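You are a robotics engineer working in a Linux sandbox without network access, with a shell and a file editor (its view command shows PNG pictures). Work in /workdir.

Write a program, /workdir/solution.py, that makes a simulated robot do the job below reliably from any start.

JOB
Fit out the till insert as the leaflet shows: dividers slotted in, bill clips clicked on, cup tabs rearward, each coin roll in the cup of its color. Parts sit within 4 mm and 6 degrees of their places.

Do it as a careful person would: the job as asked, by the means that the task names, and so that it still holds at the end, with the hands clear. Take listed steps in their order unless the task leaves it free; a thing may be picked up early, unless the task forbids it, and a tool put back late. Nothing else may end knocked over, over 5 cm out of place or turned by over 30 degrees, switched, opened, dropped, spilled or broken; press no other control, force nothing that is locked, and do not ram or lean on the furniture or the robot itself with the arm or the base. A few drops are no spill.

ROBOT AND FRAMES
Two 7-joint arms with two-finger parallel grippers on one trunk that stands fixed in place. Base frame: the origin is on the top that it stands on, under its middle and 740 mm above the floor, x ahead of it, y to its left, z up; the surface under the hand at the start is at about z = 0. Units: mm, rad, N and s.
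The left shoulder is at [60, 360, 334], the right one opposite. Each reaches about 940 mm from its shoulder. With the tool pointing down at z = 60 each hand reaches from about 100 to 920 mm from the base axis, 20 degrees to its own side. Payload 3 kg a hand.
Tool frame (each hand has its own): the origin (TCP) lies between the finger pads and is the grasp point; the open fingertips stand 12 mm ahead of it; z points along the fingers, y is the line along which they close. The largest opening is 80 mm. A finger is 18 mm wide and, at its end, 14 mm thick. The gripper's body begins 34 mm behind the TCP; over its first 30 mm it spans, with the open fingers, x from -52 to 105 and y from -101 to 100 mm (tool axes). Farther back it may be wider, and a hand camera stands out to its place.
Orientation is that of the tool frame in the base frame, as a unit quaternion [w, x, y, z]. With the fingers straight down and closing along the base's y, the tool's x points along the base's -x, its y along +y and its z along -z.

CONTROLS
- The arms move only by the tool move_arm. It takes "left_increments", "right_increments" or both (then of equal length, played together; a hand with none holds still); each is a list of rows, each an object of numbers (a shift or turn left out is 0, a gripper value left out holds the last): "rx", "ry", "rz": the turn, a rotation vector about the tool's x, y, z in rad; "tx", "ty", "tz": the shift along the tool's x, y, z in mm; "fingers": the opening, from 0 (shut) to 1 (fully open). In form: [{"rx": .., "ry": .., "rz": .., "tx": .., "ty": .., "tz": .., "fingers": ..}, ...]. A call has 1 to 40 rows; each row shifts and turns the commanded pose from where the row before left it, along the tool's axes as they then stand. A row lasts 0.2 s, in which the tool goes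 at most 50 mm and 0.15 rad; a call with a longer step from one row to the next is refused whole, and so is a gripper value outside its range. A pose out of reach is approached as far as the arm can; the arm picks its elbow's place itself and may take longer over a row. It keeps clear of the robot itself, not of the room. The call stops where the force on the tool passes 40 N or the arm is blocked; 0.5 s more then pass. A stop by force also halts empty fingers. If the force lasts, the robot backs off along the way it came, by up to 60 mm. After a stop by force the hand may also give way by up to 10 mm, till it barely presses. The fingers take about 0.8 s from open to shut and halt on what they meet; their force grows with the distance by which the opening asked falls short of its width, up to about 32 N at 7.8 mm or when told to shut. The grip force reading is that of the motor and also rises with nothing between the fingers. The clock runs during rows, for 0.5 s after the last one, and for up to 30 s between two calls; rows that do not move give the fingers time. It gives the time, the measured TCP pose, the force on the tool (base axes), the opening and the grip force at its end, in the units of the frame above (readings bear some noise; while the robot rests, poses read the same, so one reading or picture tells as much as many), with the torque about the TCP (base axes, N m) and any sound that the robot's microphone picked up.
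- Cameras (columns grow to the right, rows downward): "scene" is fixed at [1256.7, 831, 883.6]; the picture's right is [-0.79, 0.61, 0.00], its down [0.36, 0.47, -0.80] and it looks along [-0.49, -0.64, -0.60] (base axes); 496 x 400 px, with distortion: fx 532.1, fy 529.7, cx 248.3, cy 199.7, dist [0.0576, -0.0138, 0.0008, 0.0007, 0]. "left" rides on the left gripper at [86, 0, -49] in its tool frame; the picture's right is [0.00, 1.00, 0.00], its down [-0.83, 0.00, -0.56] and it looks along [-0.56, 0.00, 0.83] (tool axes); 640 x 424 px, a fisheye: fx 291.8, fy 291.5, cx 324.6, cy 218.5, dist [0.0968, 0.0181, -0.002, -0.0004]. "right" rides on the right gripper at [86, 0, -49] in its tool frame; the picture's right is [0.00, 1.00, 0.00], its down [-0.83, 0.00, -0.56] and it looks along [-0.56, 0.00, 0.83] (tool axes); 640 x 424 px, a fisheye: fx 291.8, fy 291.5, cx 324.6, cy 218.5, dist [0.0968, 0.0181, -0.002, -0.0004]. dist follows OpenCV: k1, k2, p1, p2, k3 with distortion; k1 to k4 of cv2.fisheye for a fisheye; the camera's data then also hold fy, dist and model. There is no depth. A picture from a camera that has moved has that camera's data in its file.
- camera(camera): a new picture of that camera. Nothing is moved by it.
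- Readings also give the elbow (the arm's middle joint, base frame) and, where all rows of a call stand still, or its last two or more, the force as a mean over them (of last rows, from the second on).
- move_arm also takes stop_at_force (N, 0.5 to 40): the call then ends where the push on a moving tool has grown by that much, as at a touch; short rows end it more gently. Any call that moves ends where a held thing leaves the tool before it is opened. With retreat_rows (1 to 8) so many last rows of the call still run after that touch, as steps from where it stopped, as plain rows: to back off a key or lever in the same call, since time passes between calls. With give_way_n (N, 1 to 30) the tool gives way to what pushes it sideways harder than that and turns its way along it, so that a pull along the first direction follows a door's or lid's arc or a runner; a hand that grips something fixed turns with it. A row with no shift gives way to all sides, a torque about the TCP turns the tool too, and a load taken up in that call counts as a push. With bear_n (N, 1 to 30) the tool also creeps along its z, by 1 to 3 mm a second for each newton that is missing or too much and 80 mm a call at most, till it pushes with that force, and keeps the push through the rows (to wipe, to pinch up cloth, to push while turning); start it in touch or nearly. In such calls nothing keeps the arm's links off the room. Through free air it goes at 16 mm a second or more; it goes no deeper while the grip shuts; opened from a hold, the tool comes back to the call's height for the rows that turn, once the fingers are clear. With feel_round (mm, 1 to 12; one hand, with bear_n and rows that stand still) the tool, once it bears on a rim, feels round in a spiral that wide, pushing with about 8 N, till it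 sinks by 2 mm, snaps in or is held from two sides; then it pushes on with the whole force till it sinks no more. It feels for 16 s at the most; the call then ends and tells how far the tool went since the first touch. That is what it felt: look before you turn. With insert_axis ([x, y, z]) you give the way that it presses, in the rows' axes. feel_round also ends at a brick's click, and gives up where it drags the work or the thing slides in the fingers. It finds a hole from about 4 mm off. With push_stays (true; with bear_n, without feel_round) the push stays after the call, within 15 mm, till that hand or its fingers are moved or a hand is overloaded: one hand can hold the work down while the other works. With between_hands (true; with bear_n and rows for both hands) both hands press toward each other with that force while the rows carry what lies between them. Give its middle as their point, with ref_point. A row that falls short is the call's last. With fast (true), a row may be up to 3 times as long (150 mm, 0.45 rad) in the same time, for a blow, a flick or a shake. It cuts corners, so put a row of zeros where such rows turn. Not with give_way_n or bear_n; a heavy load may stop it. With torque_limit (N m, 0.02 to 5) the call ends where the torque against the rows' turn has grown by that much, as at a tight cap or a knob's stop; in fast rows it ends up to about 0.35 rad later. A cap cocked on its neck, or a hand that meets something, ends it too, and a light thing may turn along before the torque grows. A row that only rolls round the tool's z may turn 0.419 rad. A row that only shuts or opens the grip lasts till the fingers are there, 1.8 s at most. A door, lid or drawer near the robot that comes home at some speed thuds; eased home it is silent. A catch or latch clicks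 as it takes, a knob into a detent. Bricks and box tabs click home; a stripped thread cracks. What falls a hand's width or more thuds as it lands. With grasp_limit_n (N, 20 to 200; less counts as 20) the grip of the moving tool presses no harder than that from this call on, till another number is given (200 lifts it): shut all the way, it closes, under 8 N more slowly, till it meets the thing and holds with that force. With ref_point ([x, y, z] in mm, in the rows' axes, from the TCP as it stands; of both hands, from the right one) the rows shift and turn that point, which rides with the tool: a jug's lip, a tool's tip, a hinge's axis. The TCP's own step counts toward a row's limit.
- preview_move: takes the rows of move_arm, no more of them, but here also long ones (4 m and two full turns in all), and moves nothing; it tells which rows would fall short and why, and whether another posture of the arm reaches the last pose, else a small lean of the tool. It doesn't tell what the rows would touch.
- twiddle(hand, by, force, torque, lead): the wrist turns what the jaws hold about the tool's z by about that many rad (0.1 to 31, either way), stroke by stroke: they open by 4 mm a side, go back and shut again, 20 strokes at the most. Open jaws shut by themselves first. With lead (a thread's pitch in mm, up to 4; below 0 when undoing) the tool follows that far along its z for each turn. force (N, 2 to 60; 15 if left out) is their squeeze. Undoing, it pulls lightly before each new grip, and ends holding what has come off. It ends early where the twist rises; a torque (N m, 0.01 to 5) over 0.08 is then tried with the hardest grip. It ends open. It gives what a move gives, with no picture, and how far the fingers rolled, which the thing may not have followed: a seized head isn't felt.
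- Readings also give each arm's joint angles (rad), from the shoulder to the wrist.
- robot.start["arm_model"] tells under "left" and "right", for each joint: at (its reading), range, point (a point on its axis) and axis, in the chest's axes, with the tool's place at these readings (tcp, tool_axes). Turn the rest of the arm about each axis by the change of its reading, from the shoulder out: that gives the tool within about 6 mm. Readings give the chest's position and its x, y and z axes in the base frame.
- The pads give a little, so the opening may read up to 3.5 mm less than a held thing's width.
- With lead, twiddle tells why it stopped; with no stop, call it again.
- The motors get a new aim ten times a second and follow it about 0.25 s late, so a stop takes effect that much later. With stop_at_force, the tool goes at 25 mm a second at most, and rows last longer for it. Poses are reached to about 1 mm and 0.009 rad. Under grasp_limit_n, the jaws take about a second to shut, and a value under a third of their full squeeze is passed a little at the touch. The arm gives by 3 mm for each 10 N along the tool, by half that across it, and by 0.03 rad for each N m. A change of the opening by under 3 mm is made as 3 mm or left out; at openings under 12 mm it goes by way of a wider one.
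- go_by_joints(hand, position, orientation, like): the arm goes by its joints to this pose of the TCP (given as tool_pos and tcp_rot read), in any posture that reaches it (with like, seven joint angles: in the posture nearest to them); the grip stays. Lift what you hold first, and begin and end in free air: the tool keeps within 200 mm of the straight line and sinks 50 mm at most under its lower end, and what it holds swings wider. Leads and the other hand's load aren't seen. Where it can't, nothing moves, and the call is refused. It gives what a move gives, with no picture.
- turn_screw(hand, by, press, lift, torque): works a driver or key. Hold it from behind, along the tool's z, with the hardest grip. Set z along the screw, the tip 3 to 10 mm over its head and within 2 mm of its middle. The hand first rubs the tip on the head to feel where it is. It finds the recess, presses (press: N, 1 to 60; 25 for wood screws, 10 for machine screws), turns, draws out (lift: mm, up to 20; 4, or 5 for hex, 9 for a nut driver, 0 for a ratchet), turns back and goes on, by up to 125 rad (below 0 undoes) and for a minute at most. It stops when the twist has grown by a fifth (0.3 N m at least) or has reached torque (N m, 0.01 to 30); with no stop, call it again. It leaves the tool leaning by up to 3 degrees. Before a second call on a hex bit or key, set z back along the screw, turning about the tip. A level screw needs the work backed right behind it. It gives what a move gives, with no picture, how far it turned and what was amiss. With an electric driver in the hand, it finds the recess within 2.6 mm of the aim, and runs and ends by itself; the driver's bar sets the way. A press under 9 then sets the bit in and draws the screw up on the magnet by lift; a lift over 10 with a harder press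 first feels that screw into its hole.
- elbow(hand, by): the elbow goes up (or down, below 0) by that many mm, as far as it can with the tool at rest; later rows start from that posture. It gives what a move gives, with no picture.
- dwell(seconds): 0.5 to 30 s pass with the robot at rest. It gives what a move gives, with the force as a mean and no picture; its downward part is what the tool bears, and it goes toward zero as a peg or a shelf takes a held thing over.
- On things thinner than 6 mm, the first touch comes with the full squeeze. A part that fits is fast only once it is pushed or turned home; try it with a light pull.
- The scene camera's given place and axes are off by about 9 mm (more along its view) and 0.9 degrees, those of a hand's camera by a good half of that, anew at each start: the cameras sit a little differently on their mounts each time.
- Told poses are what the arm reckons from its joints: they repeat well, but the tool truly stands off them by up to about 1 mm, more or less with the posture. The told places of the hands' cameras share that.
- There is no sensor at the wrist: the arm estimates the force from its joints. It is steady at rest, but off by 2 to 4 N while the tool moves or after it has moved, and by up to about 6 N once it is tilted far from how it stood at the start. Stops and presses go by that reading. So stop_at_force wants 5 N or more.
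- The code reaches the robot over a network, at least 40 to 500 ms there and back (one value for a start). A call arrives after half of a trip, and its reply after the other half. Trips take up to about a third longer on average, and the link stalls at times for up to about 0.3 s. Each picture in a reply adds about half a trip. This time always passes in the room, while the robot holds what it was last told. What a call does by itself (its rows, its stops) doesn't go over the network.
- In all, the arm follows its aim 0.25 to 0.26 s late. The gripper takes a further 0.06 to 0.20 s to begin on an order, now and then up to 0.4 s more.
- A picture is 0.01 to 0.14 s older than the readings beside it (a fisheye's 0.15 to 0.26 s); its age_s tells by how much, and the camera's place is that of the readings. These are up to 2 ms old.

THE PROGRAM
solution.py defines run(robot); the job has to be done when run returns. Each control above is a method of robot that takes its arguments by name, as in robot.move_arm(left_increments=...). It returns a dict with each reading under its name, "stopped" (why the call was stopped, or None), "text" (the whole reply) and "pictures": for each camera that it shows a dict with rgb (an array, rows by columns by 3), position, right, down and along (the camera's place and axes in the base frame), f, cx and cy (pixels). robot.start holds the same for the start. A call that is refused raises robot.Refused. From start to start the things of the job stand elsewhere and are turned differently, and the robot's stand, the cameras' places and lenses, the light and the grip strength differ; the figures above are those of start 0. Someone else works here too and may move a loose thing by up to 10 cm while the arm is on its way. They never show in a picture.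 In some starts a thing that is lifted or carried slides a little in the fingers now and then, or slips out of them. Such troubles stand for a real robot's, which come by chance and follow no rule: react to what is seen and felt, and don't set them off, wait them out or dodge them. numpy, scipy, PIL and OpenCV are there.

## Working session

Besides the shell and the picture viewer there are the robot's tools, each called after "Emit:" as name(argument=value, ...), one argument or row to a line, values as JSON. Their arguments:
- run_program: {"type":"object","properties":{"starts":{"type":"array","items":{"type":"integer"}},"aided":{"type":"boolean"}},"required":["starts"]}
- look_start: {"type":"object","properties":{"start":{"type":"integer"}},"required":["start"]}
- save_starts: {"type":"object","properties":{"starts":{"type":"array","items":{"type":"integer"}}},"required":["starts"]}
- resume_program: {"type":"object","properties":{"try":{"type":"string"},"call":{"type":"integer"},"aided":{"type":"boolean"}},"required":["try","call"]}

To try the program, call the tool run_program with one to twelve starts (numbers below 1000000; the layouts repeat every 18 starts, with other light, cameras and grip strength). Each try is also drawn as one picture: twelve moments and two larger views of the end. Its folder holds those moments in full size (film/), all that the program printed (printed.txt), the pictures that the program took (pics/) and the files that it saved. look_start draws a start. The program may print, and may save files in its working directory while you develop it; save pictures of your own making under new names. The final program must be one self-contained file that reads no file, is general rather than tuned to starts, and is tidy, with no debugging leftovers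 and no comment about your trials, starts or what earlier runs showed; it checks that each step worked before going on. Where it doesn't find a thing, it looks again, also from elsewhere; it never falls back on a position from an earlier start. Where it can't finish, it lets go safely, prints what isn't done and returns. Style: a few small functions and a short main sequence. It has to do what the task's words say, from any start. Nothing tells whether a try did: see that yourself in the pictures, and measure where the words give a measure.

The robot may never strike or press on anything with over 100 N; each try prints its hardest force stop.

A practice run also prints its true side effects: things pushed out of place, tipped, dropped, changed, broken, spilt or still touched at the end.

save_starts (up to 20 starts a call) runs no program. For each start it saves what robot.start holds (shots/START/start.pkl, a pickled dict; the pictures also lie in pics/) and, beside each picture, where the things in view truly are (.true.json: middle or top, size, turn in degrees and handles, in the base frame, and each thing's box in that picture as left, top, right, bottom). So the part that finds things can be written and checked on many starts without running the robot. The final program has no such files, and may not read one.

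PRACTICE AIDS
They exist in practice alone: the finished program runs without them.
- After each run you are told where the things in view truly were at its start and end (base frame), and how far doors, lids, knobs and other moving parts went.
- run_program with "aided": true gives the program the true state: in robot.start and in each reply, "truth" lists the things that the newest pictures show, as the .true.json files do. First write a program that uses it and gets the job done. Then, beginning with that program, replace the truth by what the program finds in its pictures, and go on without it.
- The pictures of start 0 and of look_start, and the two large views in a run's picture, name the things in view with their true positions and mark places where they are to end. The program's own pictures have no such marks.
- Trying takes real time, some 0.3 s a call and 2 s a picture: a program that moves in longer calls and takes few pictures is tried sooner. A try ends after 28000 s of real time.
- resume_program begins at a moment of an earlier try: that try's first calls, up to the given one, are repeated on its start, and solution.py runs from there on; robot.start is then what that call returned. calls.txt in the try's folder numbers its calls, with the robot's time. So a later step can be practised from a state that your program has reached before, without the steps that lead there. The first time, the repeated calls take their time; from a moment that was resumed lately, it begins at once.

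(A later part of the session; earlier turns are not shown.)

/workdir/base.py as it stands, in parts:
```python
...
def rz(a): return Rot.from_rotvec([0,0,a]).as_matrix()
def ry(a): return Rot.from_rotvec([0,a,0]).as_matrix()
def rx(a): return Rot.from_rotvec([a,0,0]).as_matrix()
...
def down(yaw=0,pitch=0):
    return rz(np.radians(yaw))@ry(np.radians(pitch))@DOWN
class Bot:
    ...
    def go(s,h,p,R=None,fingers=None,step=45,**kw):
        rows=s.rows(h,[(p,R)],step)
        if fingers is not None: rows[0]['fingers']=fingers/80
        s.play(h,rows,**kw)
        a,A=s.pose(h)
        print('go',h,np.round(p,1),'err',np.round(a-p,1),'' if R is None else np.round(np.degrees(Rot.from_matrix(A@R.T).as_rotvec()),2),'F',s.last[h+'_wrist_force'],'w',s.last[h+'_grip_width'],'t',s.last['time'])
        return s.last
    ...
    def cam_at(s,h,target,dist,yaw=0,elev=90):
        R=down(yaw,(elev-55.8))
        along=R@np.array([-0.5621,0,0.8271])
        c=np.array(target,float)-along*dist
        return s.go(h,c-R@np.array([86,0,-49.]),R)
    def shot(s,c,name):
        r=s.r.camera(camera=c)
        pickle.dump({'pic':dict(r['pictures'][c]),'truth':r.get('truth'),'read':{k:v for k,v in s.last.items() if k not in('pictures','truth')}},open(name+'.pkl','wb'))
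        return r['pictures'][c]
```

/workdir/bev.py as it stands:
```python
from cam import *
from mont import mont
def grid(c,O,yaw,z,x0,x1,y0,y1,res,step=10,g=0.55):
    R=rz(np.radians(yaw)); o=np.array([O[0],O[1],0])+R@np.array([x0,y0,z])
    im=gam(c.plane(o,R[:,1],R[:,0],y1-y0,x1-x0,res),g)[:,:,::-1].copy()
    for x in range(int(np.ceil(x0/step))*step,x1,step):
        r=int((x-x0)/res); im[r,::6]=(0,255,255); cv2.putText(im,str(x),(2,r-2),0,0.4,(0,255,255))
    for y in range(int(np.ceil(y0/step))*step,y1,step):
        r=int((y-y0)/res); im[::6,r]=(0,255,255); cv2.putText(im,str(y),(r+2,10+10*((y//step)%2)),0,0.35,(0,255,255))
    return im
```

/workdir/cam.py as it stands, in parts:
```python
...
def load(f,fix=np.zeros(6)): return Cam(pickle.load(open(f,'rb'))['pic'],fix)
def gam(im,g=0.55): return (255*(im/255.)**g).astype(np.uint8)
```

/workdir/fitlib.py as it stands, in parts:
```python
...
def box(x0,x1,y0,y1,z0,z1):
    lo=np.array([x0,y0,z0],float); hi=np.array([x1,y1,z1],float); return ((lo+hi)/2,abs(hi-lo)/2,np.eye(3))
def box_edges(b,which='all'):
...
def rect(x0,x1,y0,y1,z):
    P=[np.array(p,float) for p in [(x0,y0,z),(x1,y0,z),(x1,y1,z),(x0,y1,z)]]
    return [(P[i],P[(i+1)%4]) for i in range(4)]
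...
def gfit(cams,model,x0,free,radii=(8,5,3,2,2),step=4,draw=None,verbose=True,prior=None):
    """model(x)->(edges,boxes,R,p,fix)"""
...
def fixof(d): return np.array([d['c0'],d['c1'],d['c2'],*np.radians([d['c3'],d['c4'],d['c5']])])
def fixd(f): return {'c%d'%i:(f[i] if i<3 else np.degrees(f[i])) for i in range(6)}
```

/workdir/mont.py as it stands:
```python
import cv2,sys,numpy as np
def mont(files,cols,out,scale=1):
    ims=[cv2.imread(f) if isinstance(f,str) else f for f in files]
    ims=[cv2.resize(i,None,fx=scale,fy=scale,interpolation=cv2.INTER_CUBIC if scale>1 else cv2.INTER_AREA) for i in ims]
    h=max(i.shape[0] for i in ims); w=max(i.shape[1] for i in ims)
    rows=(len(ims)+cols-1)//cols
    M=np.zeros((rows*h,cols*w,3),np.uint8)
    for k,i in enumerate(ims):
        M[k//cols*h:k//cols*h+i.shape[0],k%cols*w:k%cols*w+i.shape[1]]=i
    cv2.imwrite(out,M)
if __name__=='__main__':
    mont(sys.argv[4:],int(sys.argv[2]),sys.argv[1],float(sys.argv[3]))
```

View /workdir/v/a.png

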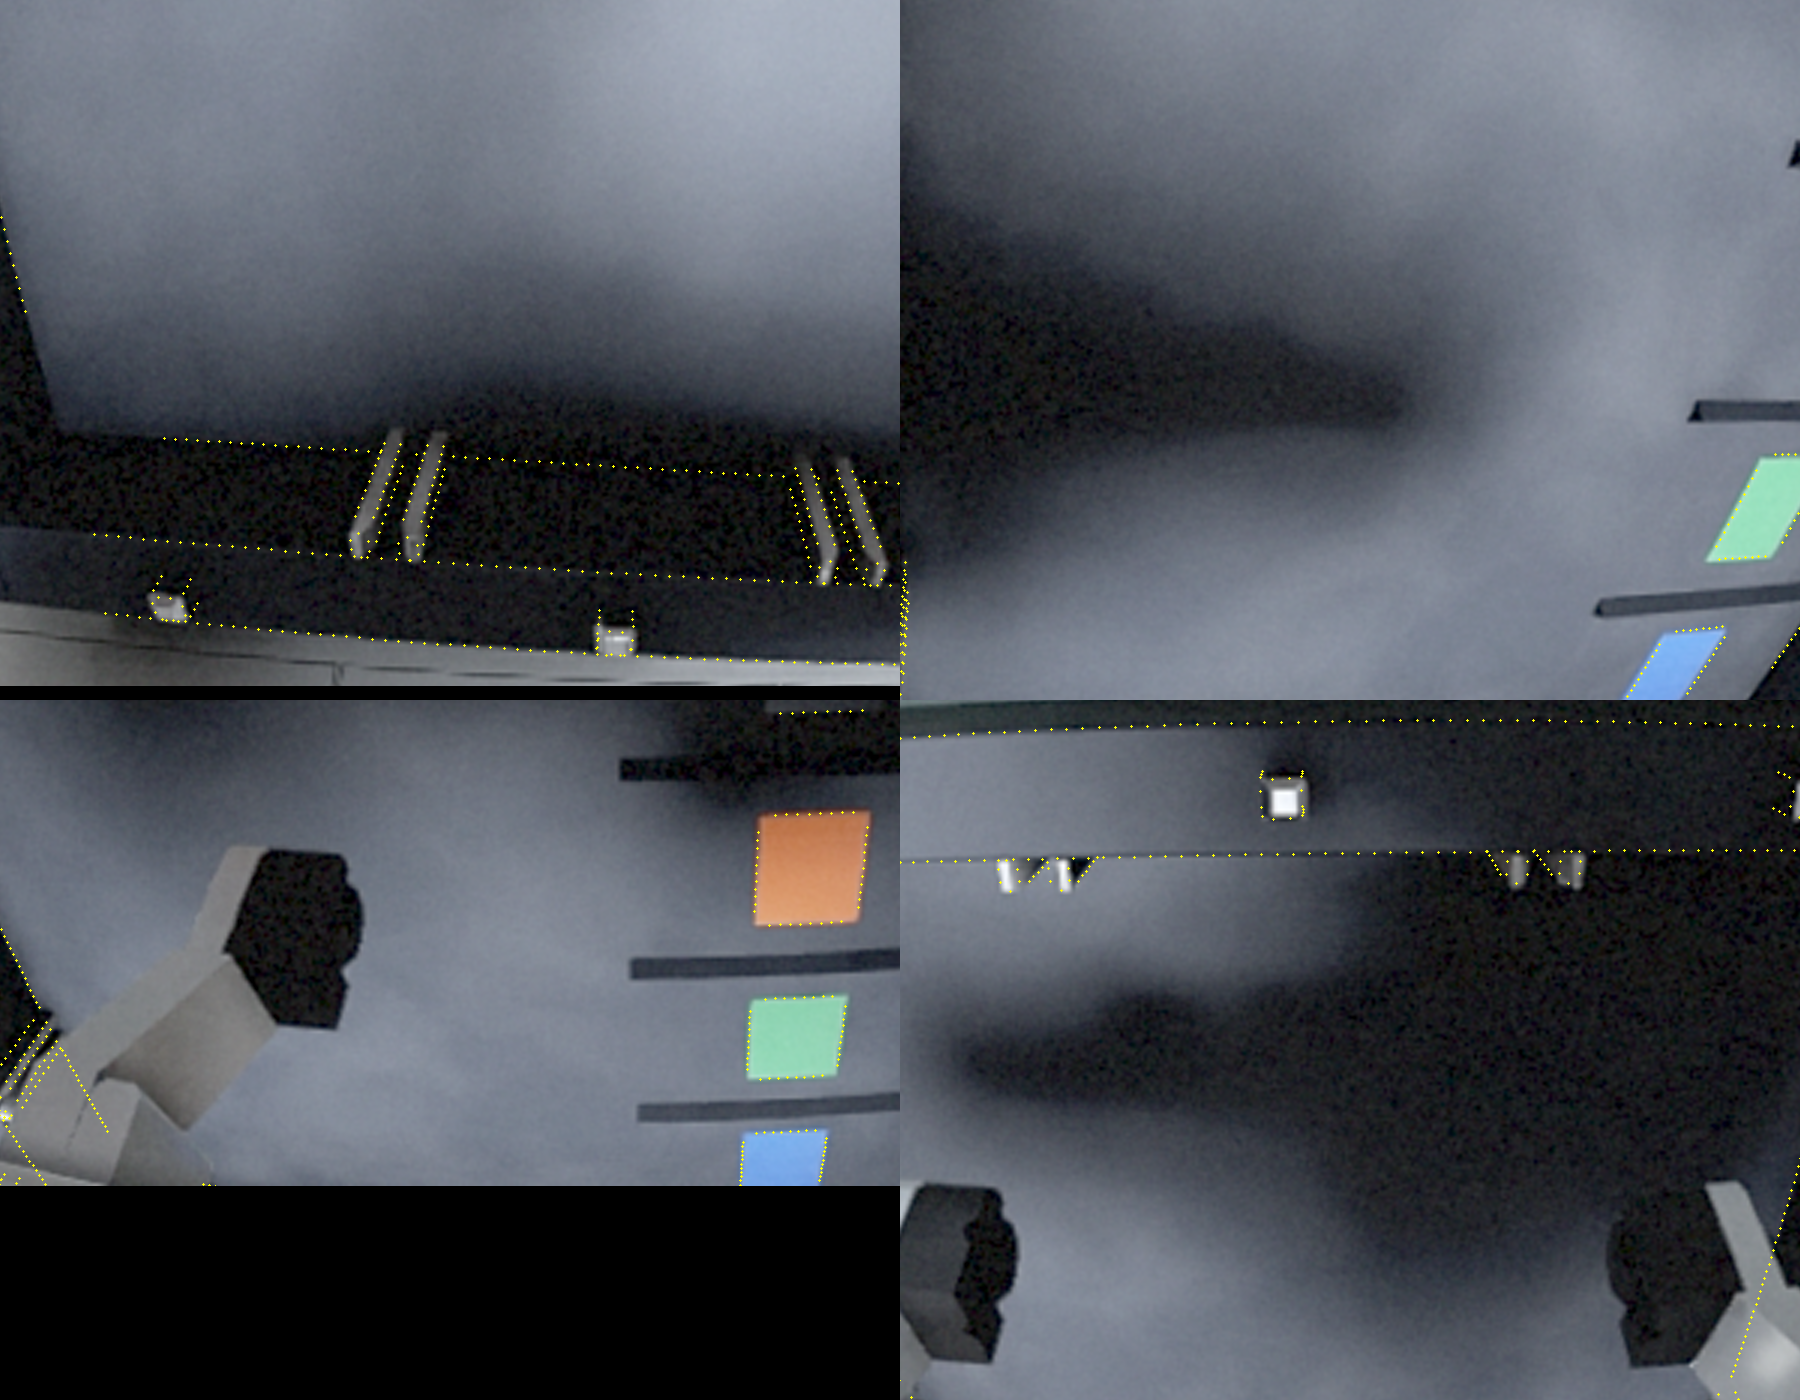

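```bash
cd /workdir; python3 - <<'E'
from bev import *
R='runs/004_start4/'; fx=np.load('fixL4b.npy')
ims=[grid(load(R+'clip%d.pkl'%i,fx),(639,544),17,z,-65,65,-35,35,0.15,10) for i,z in [(0,19),(2,19),(3,19),(4,19)]]
mont(ims,4,'v/a.png')
fx=np.load('fixR4.npy')
mont([gam(load(R+'cup%d.pkl'%i).rgb[::-1,::-1,::-1][r:r+200,c:c+260]) for i,r,c in [(5,120,180),(4,100,130),(3,90,120),(1,100,180)]],2,'v/b.png',3)
E
```

```text
(no output)
```

View /workdir/v/a.png

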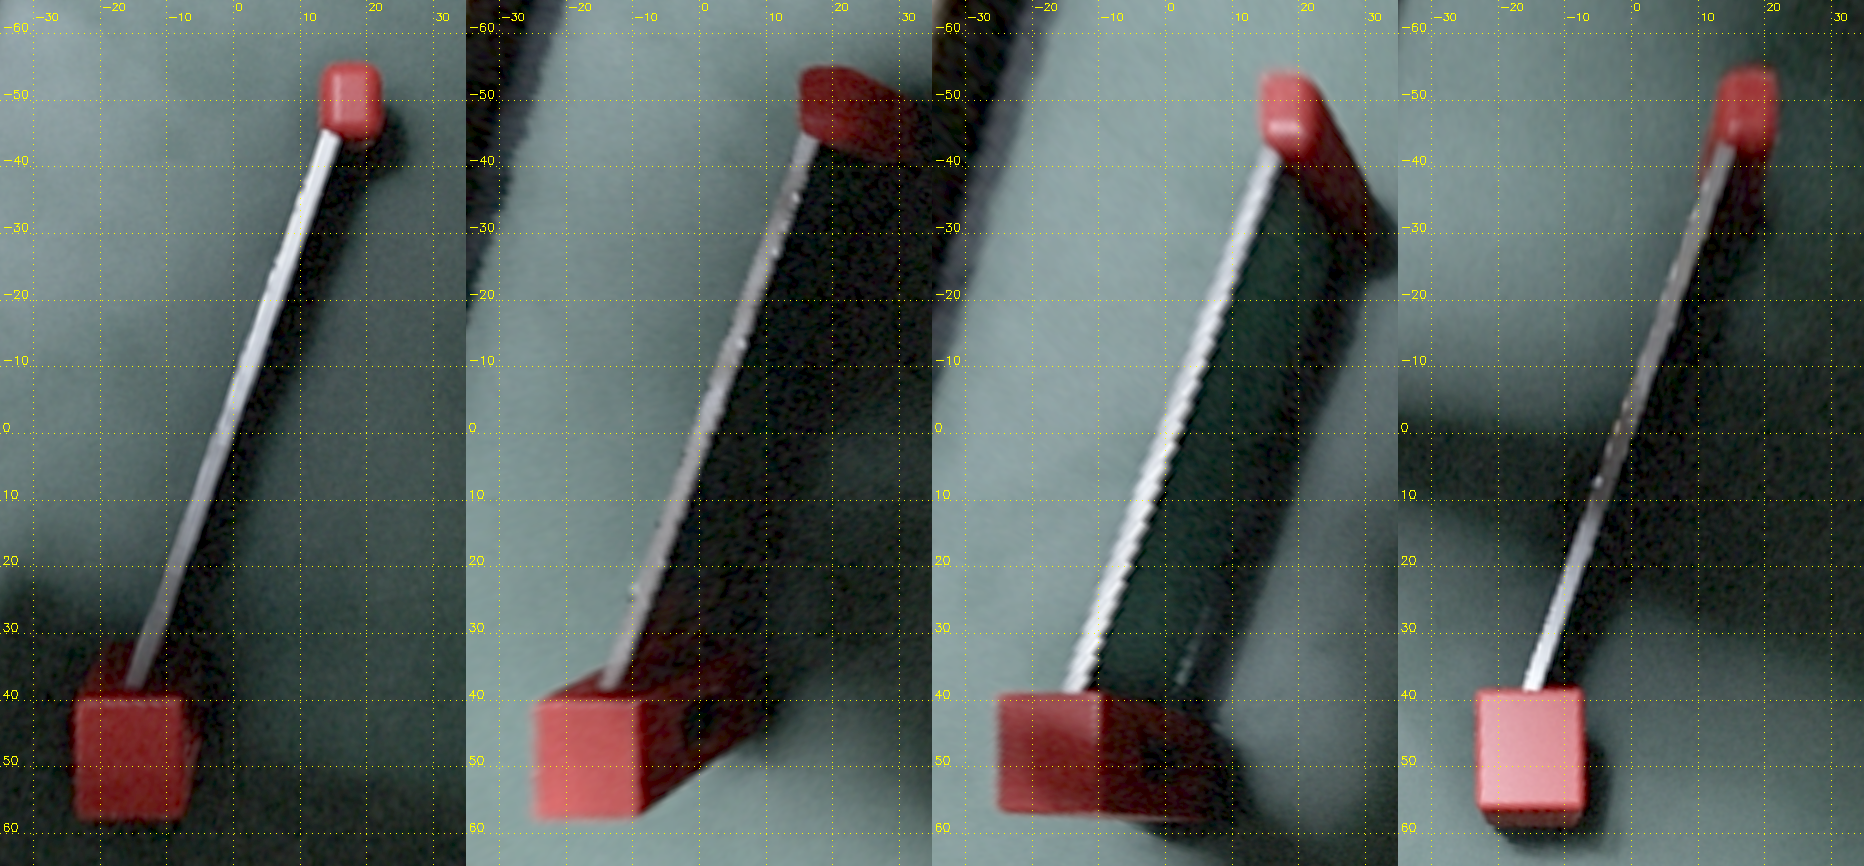

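View /workdir/v/b.png

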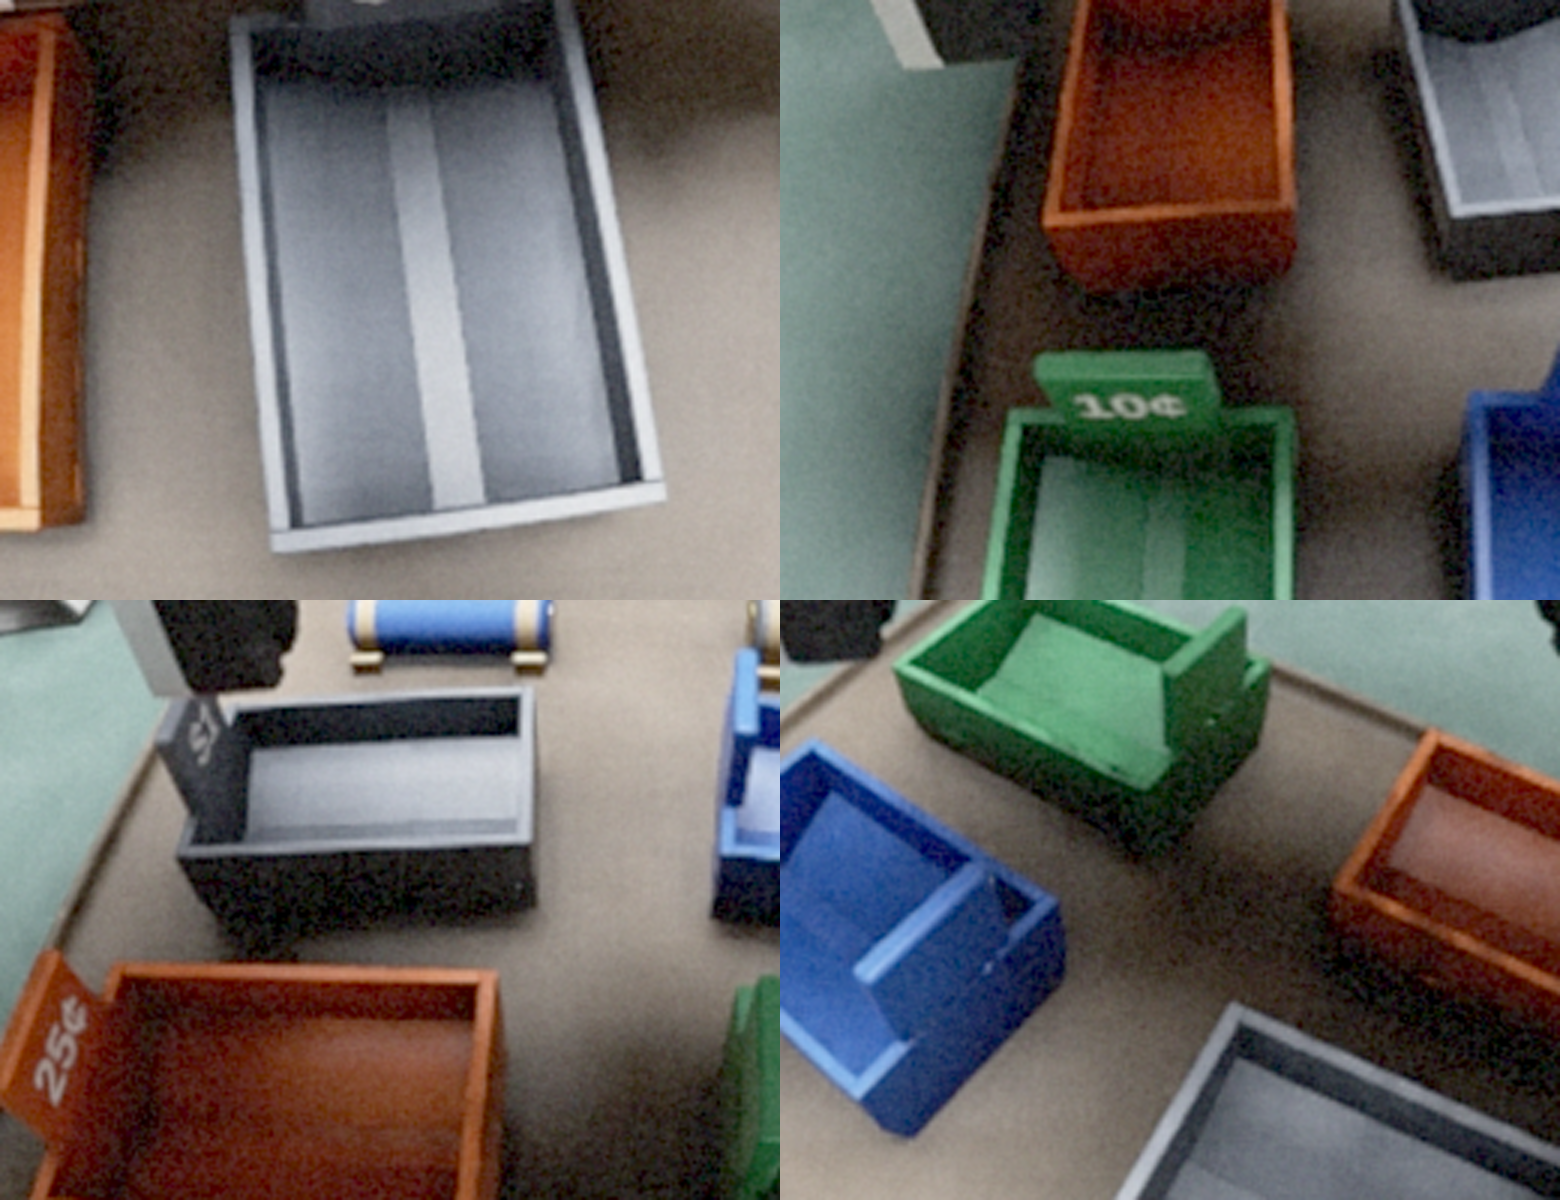

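```bash
cd /workdir; cat > m_parts.py <<'E'
from fitlib import *
def clip(d):
    head=box(-d['hl'],d['hl'],-d['hw'],d['hw'],-d['hh'],d['hh'])
    foot=box(d['fx']-d['fl'],d['fx']+d['fl'],-d['fw'],d['fw'],d['fz']-d['fh'],d['fz']+d['fh'])
    a=np.array([d['hl'],0,d['s0']]); b=np.array([d['fx']-d['fl'],0,d['s1']]); v=b-a
    strip=((a+b)/2,np.array([np.linalg.norm(v)/2,d['sw'],d['st']]),ry(np.arctan2(-v[2],v[0])))
    B=[head,foot,strip]; E=box_edges(head)+box_edges(foot)+box_edges(strip)[:4]
    R=rz(np.radians(d['yaw']))@ry(np.radians(d['pitch']))@rx(np.radians(d['roll']))
    return E,B,R,np.array([d['x'],d['y'],d['z']]),fixof(d)
def cup(d):
    H,L,W,t=d['H'],d['L'],d['W'],d['t']
    B=[box(-L,L,W-t,W,10,H),box(-L,L,-W,-W+t,10,H),box(-L,-L+t,-W,W,10,H),box(L-t,L,-W,W,10,H),box(d['t0'],d['t1'],-d['tw'],d['tw'],H,d['th'])]
    E=rect(-L,L,-W,W,H)+rect(-L+t,L-t,-W+t,W-t,H)+box_edges(B[-1],'nobottom')
    E+=[(np.array([-L+t,s*d['v0'],d['z0']]),np.array([L-t,s*d['v0'],d['z0']])) for s in (-1,1)]+[(np.array([-L+t,s*(W-t),d['z1']]),np.array([L-t,s*(W-t),d['z1']])) for s in (-1,1)]
    return E,B,rz(np.radians(d['yaw'])),np.array([d['x'],d['y'],d['z']]),fixof(d)
def longd(d):
    B=[box(-2,2,-115.5,115.5,0,36)]
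    for s in (-1,1):
        for t in (-1,1): B.append(box(-7,-2,s*38.67+t*d['g0'],s*38.67+t*d['g1'],0,d['rh']))
    return sum([box_edges(b,'nobottom') for b in B],[]),B,rz(np.radians(d['yaw'])),np.array([d['x'],d['y'],d['z']]),fixof(d)
if __name__=='__main__':
    R='runs/004_start4/'; cams=[load(R+'clip%d.pkl'%i) for i in range(5)]
    p=np.array([639,544,10])+rz(np.radians(17))@[48,-16,0]
    d=dict(x=p[0],y=p[1],z=10,yaw=197,pitch=0,roll=-90,hl=9,hw=10,hh=8,fx=98,fl=6,fw=9,fz=-34,fh=4.5,s0=-1,s1=-31,sw=7,st=1.3,**fixd(np.load('fixL4b.npy')))
    d=gfit(cams,clip,d,['x','y','z','yaw','pitch','roll'],radii=(5,4,3),step=2)
    d=gfit(cams,clip,d,[n for n in d if n[0]!='c'],radii=(3,2,2),step=2,draw=3); ims=gfit.ims[:3]
    geo=d
    cams=[load(R+'clip%d.pkl'%i) for i in range(5,8)]
    d=dict(d,x=606-47.5,y=383,z=43,yaw=0,pitch=0,roll=0)
    d=gfit(cams,clip,d,['x','y','z','yaw','pitch','roll'],radii=(5,4,3,2),step=2,draw=3); ims+=gfit.ims
    d=gfit(cams,clip,d,['x','y','z','yaw','hw','fw','sw','hl','hh','fx','fz'],radii=(3,2),step=2)
    mont(ims,3,'v/a.png')
    cams=[load(R+'cup%d.pkl'%i) for i in range(6)]
    for c,yaw in [((479,-231),1),((609,-239),-8)]:
      d=dict(x=c[0],y=c[1],z=4,yaw=yaw,H=30,L=42,W=28,t=3,t0=-42,t1=-37,tw=16,th=54,v0=4,z0=4,z1=14,**fixd(np.load('fixR4.npy')))
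      d=gfit(cams,cup,d,['x','y','yaw','H']+['c%d'%i for i in range(6)],radii=(6,5,4,3),step=3)
      d=gfit(cams,cup,d,[n for n in d if n not in ('z','th')],radii=(4,3,2,2),step=3,draw=3)
    mont(gfit.ims,3,'v/b.png')
E
python3 m_parts.py
```

```text
n 1111 med 0.563 {'x': 689.18, 'y': 542.89, 'z': 10.5, 'yaw': 197.63, 'pitch': 0.43, 'roll': -90.16}
n 1058 med 0.297 {'x': 689.12, 'y': 543.51, 'z': 10.83, 'yaw': 197.47, 'pitch': 0.13, 'roll': -89.74, 'hl': 8.74, 'hw': 9.87, 'hh': 7.6, 'fx': 98.4, 'fl': 5.91, 'fw': 8.13, 'fz': -33.78, 'fh': 3.79, 's0': 0.47, 's1': -30.55, 'sw': 6.53, 'st': 1.45}
n 672 med 0.497 {'x': 557.5, 'y': 382.8, 'z': 43.17, 'yaw': 0.54, 'pitch': 0.36, 'roll': -0.66}
n 698 med 0.447 {'x': 557.22, 'y': 382.68, 'z': 42.95, 'yaw': 0.22, 'hw': 9.86, 'fw': 8.86, 'sw': 6.99, 'hl': 8.68, 'hh': 7.63, 'fx': 98.36, 'fz': -33.32}
n 1588 med 0.445 {'x': 479.64, 'y': -230.84, 'yaw': 1.36, 'H': 29.05, 'c0': 2.47, 'c1': -0.26, 'c2': -1.26, 'c3': -0.66, 'c4': 0.88, 'c5': 0.75}
n 1614 med 0.365 {'x': 479.07, 'y': -230.61, 'yaw': 1.44, 'H': 30.07, 'L': 42.6, 'W': 28.38, 't': 3.03, 't0': -42.69, 't1': -37.52, 'tw': 14.53, 'v0': 4.25, 'z0': 4.58, 'z1': 15.37, 'c0': 1.93, 'c1': 0.54, 'c2': -3.57, 'c3': -0.56, 'c4': 1.02, 'c5': 0.65}
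n 1302 med 0.327 {'x': 607.58, 'y': -236.99, 'yaw': -5.56, 'H': 29.61, 'c0': 0.53, 'c1': 2.27, 'c2': -0.43, 'c3': 0.02, 'c4': 1.42, 'c5': -1.29}
n 1338 med 0.254 {'x': 607.32, 'y': -236.58, 'yaw': -5.19, 'H': 30.04, 'L': 41.92, 'W': 28.0, 't': 3.08, 't0': -41.76, 't1': -37.15, 'tw': 14.3, 'v0': 4.26, 'z0': 4.38, 'z1': 15.16, 'c0': 0.01, 'c1': 2.36, 'c2': -0.58, 'c3': -0.01, 'c4': 1.56, 'c5': -1.64}
```

View /workdir/v/b.png

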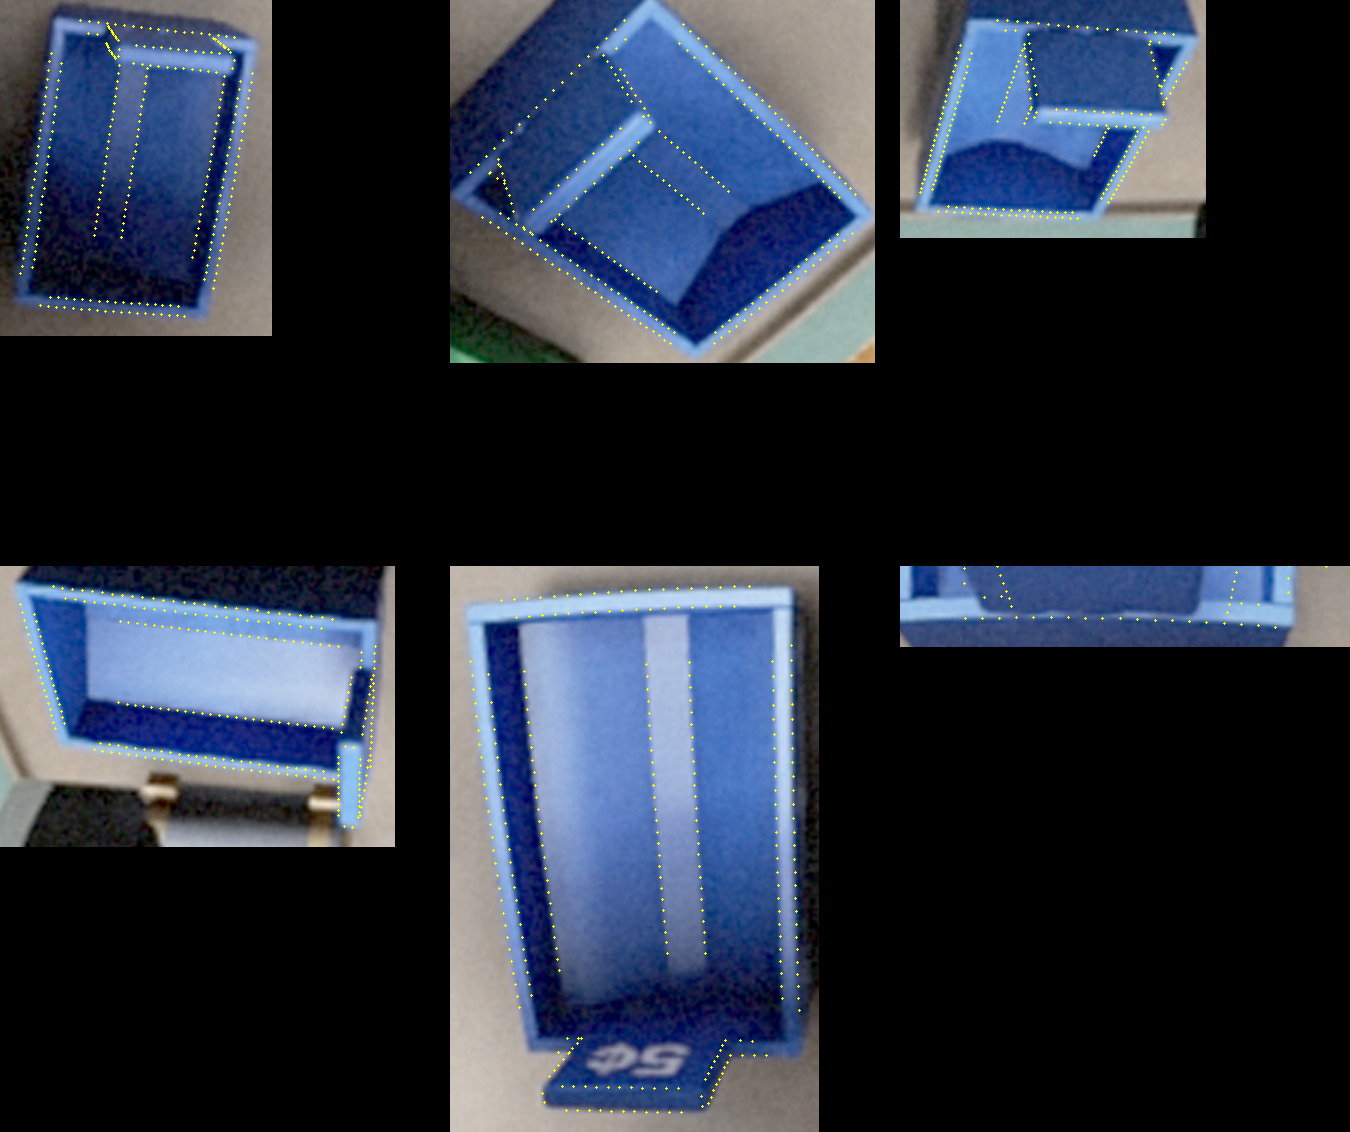

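```bash
cd /workdir
cat > e3.py <<'E'
def run(robot):
    b=Bot(robot)
    T={t['name']:t for t in robot.start['truth']}
    def view(h,name,*a):
        b.cam_at(h,*a); b.last=robot.dwell(seconds=0.5); b.shot(h,name)
    b.go('right',[450,-450,300],down(0))
    view('left','L0',(510,0,0),400,0,85)
    C=np.array(T['till insert']['centre'])*[1,1,0]+[0,0,20]
    for k,(dx,d,yaw,el) in enumerate([(0,250,50,62),(0,250,-70,60),(-30,250,-170,58),(0,270,-170,85)]):
        view('left','LC%d'%k,C+[dx,0,0],d,yaw,el)
    b.go('left',[520,250,260],down(-90))
    for k,(t,d,yaw,el) in enumerate([((560,270,0),340,0,85),((560,430,0),340,0,85),((540,350,0),340,0,62)]):
        view('left','LT%d'%k,t,d,yaw,el)
    b.go('left',[450,450,300],down(0))
    for k,(dx,d,yaw,el) in enumerate([(0,270,0,85),(0,250,-50,62),(0,250,70,60),(-30,250,170,58),(0,270,170,85)]):
        view('right','RC%d'%k,C+[dx,0,0],d,yaw,el)
    b.go('right',[520,-250,260],down(90))
    for k,(t,d,yaw,el) in enumerate([((560,-210,0),340,0,85),((560,-370,0),340,0,85),((540,-290,0),340,0,62)]):
        view('right','RT%d'%k,t,d,yaw,el)
E
cat base.py e3.py > solution.py
```

```text
(no output)
```

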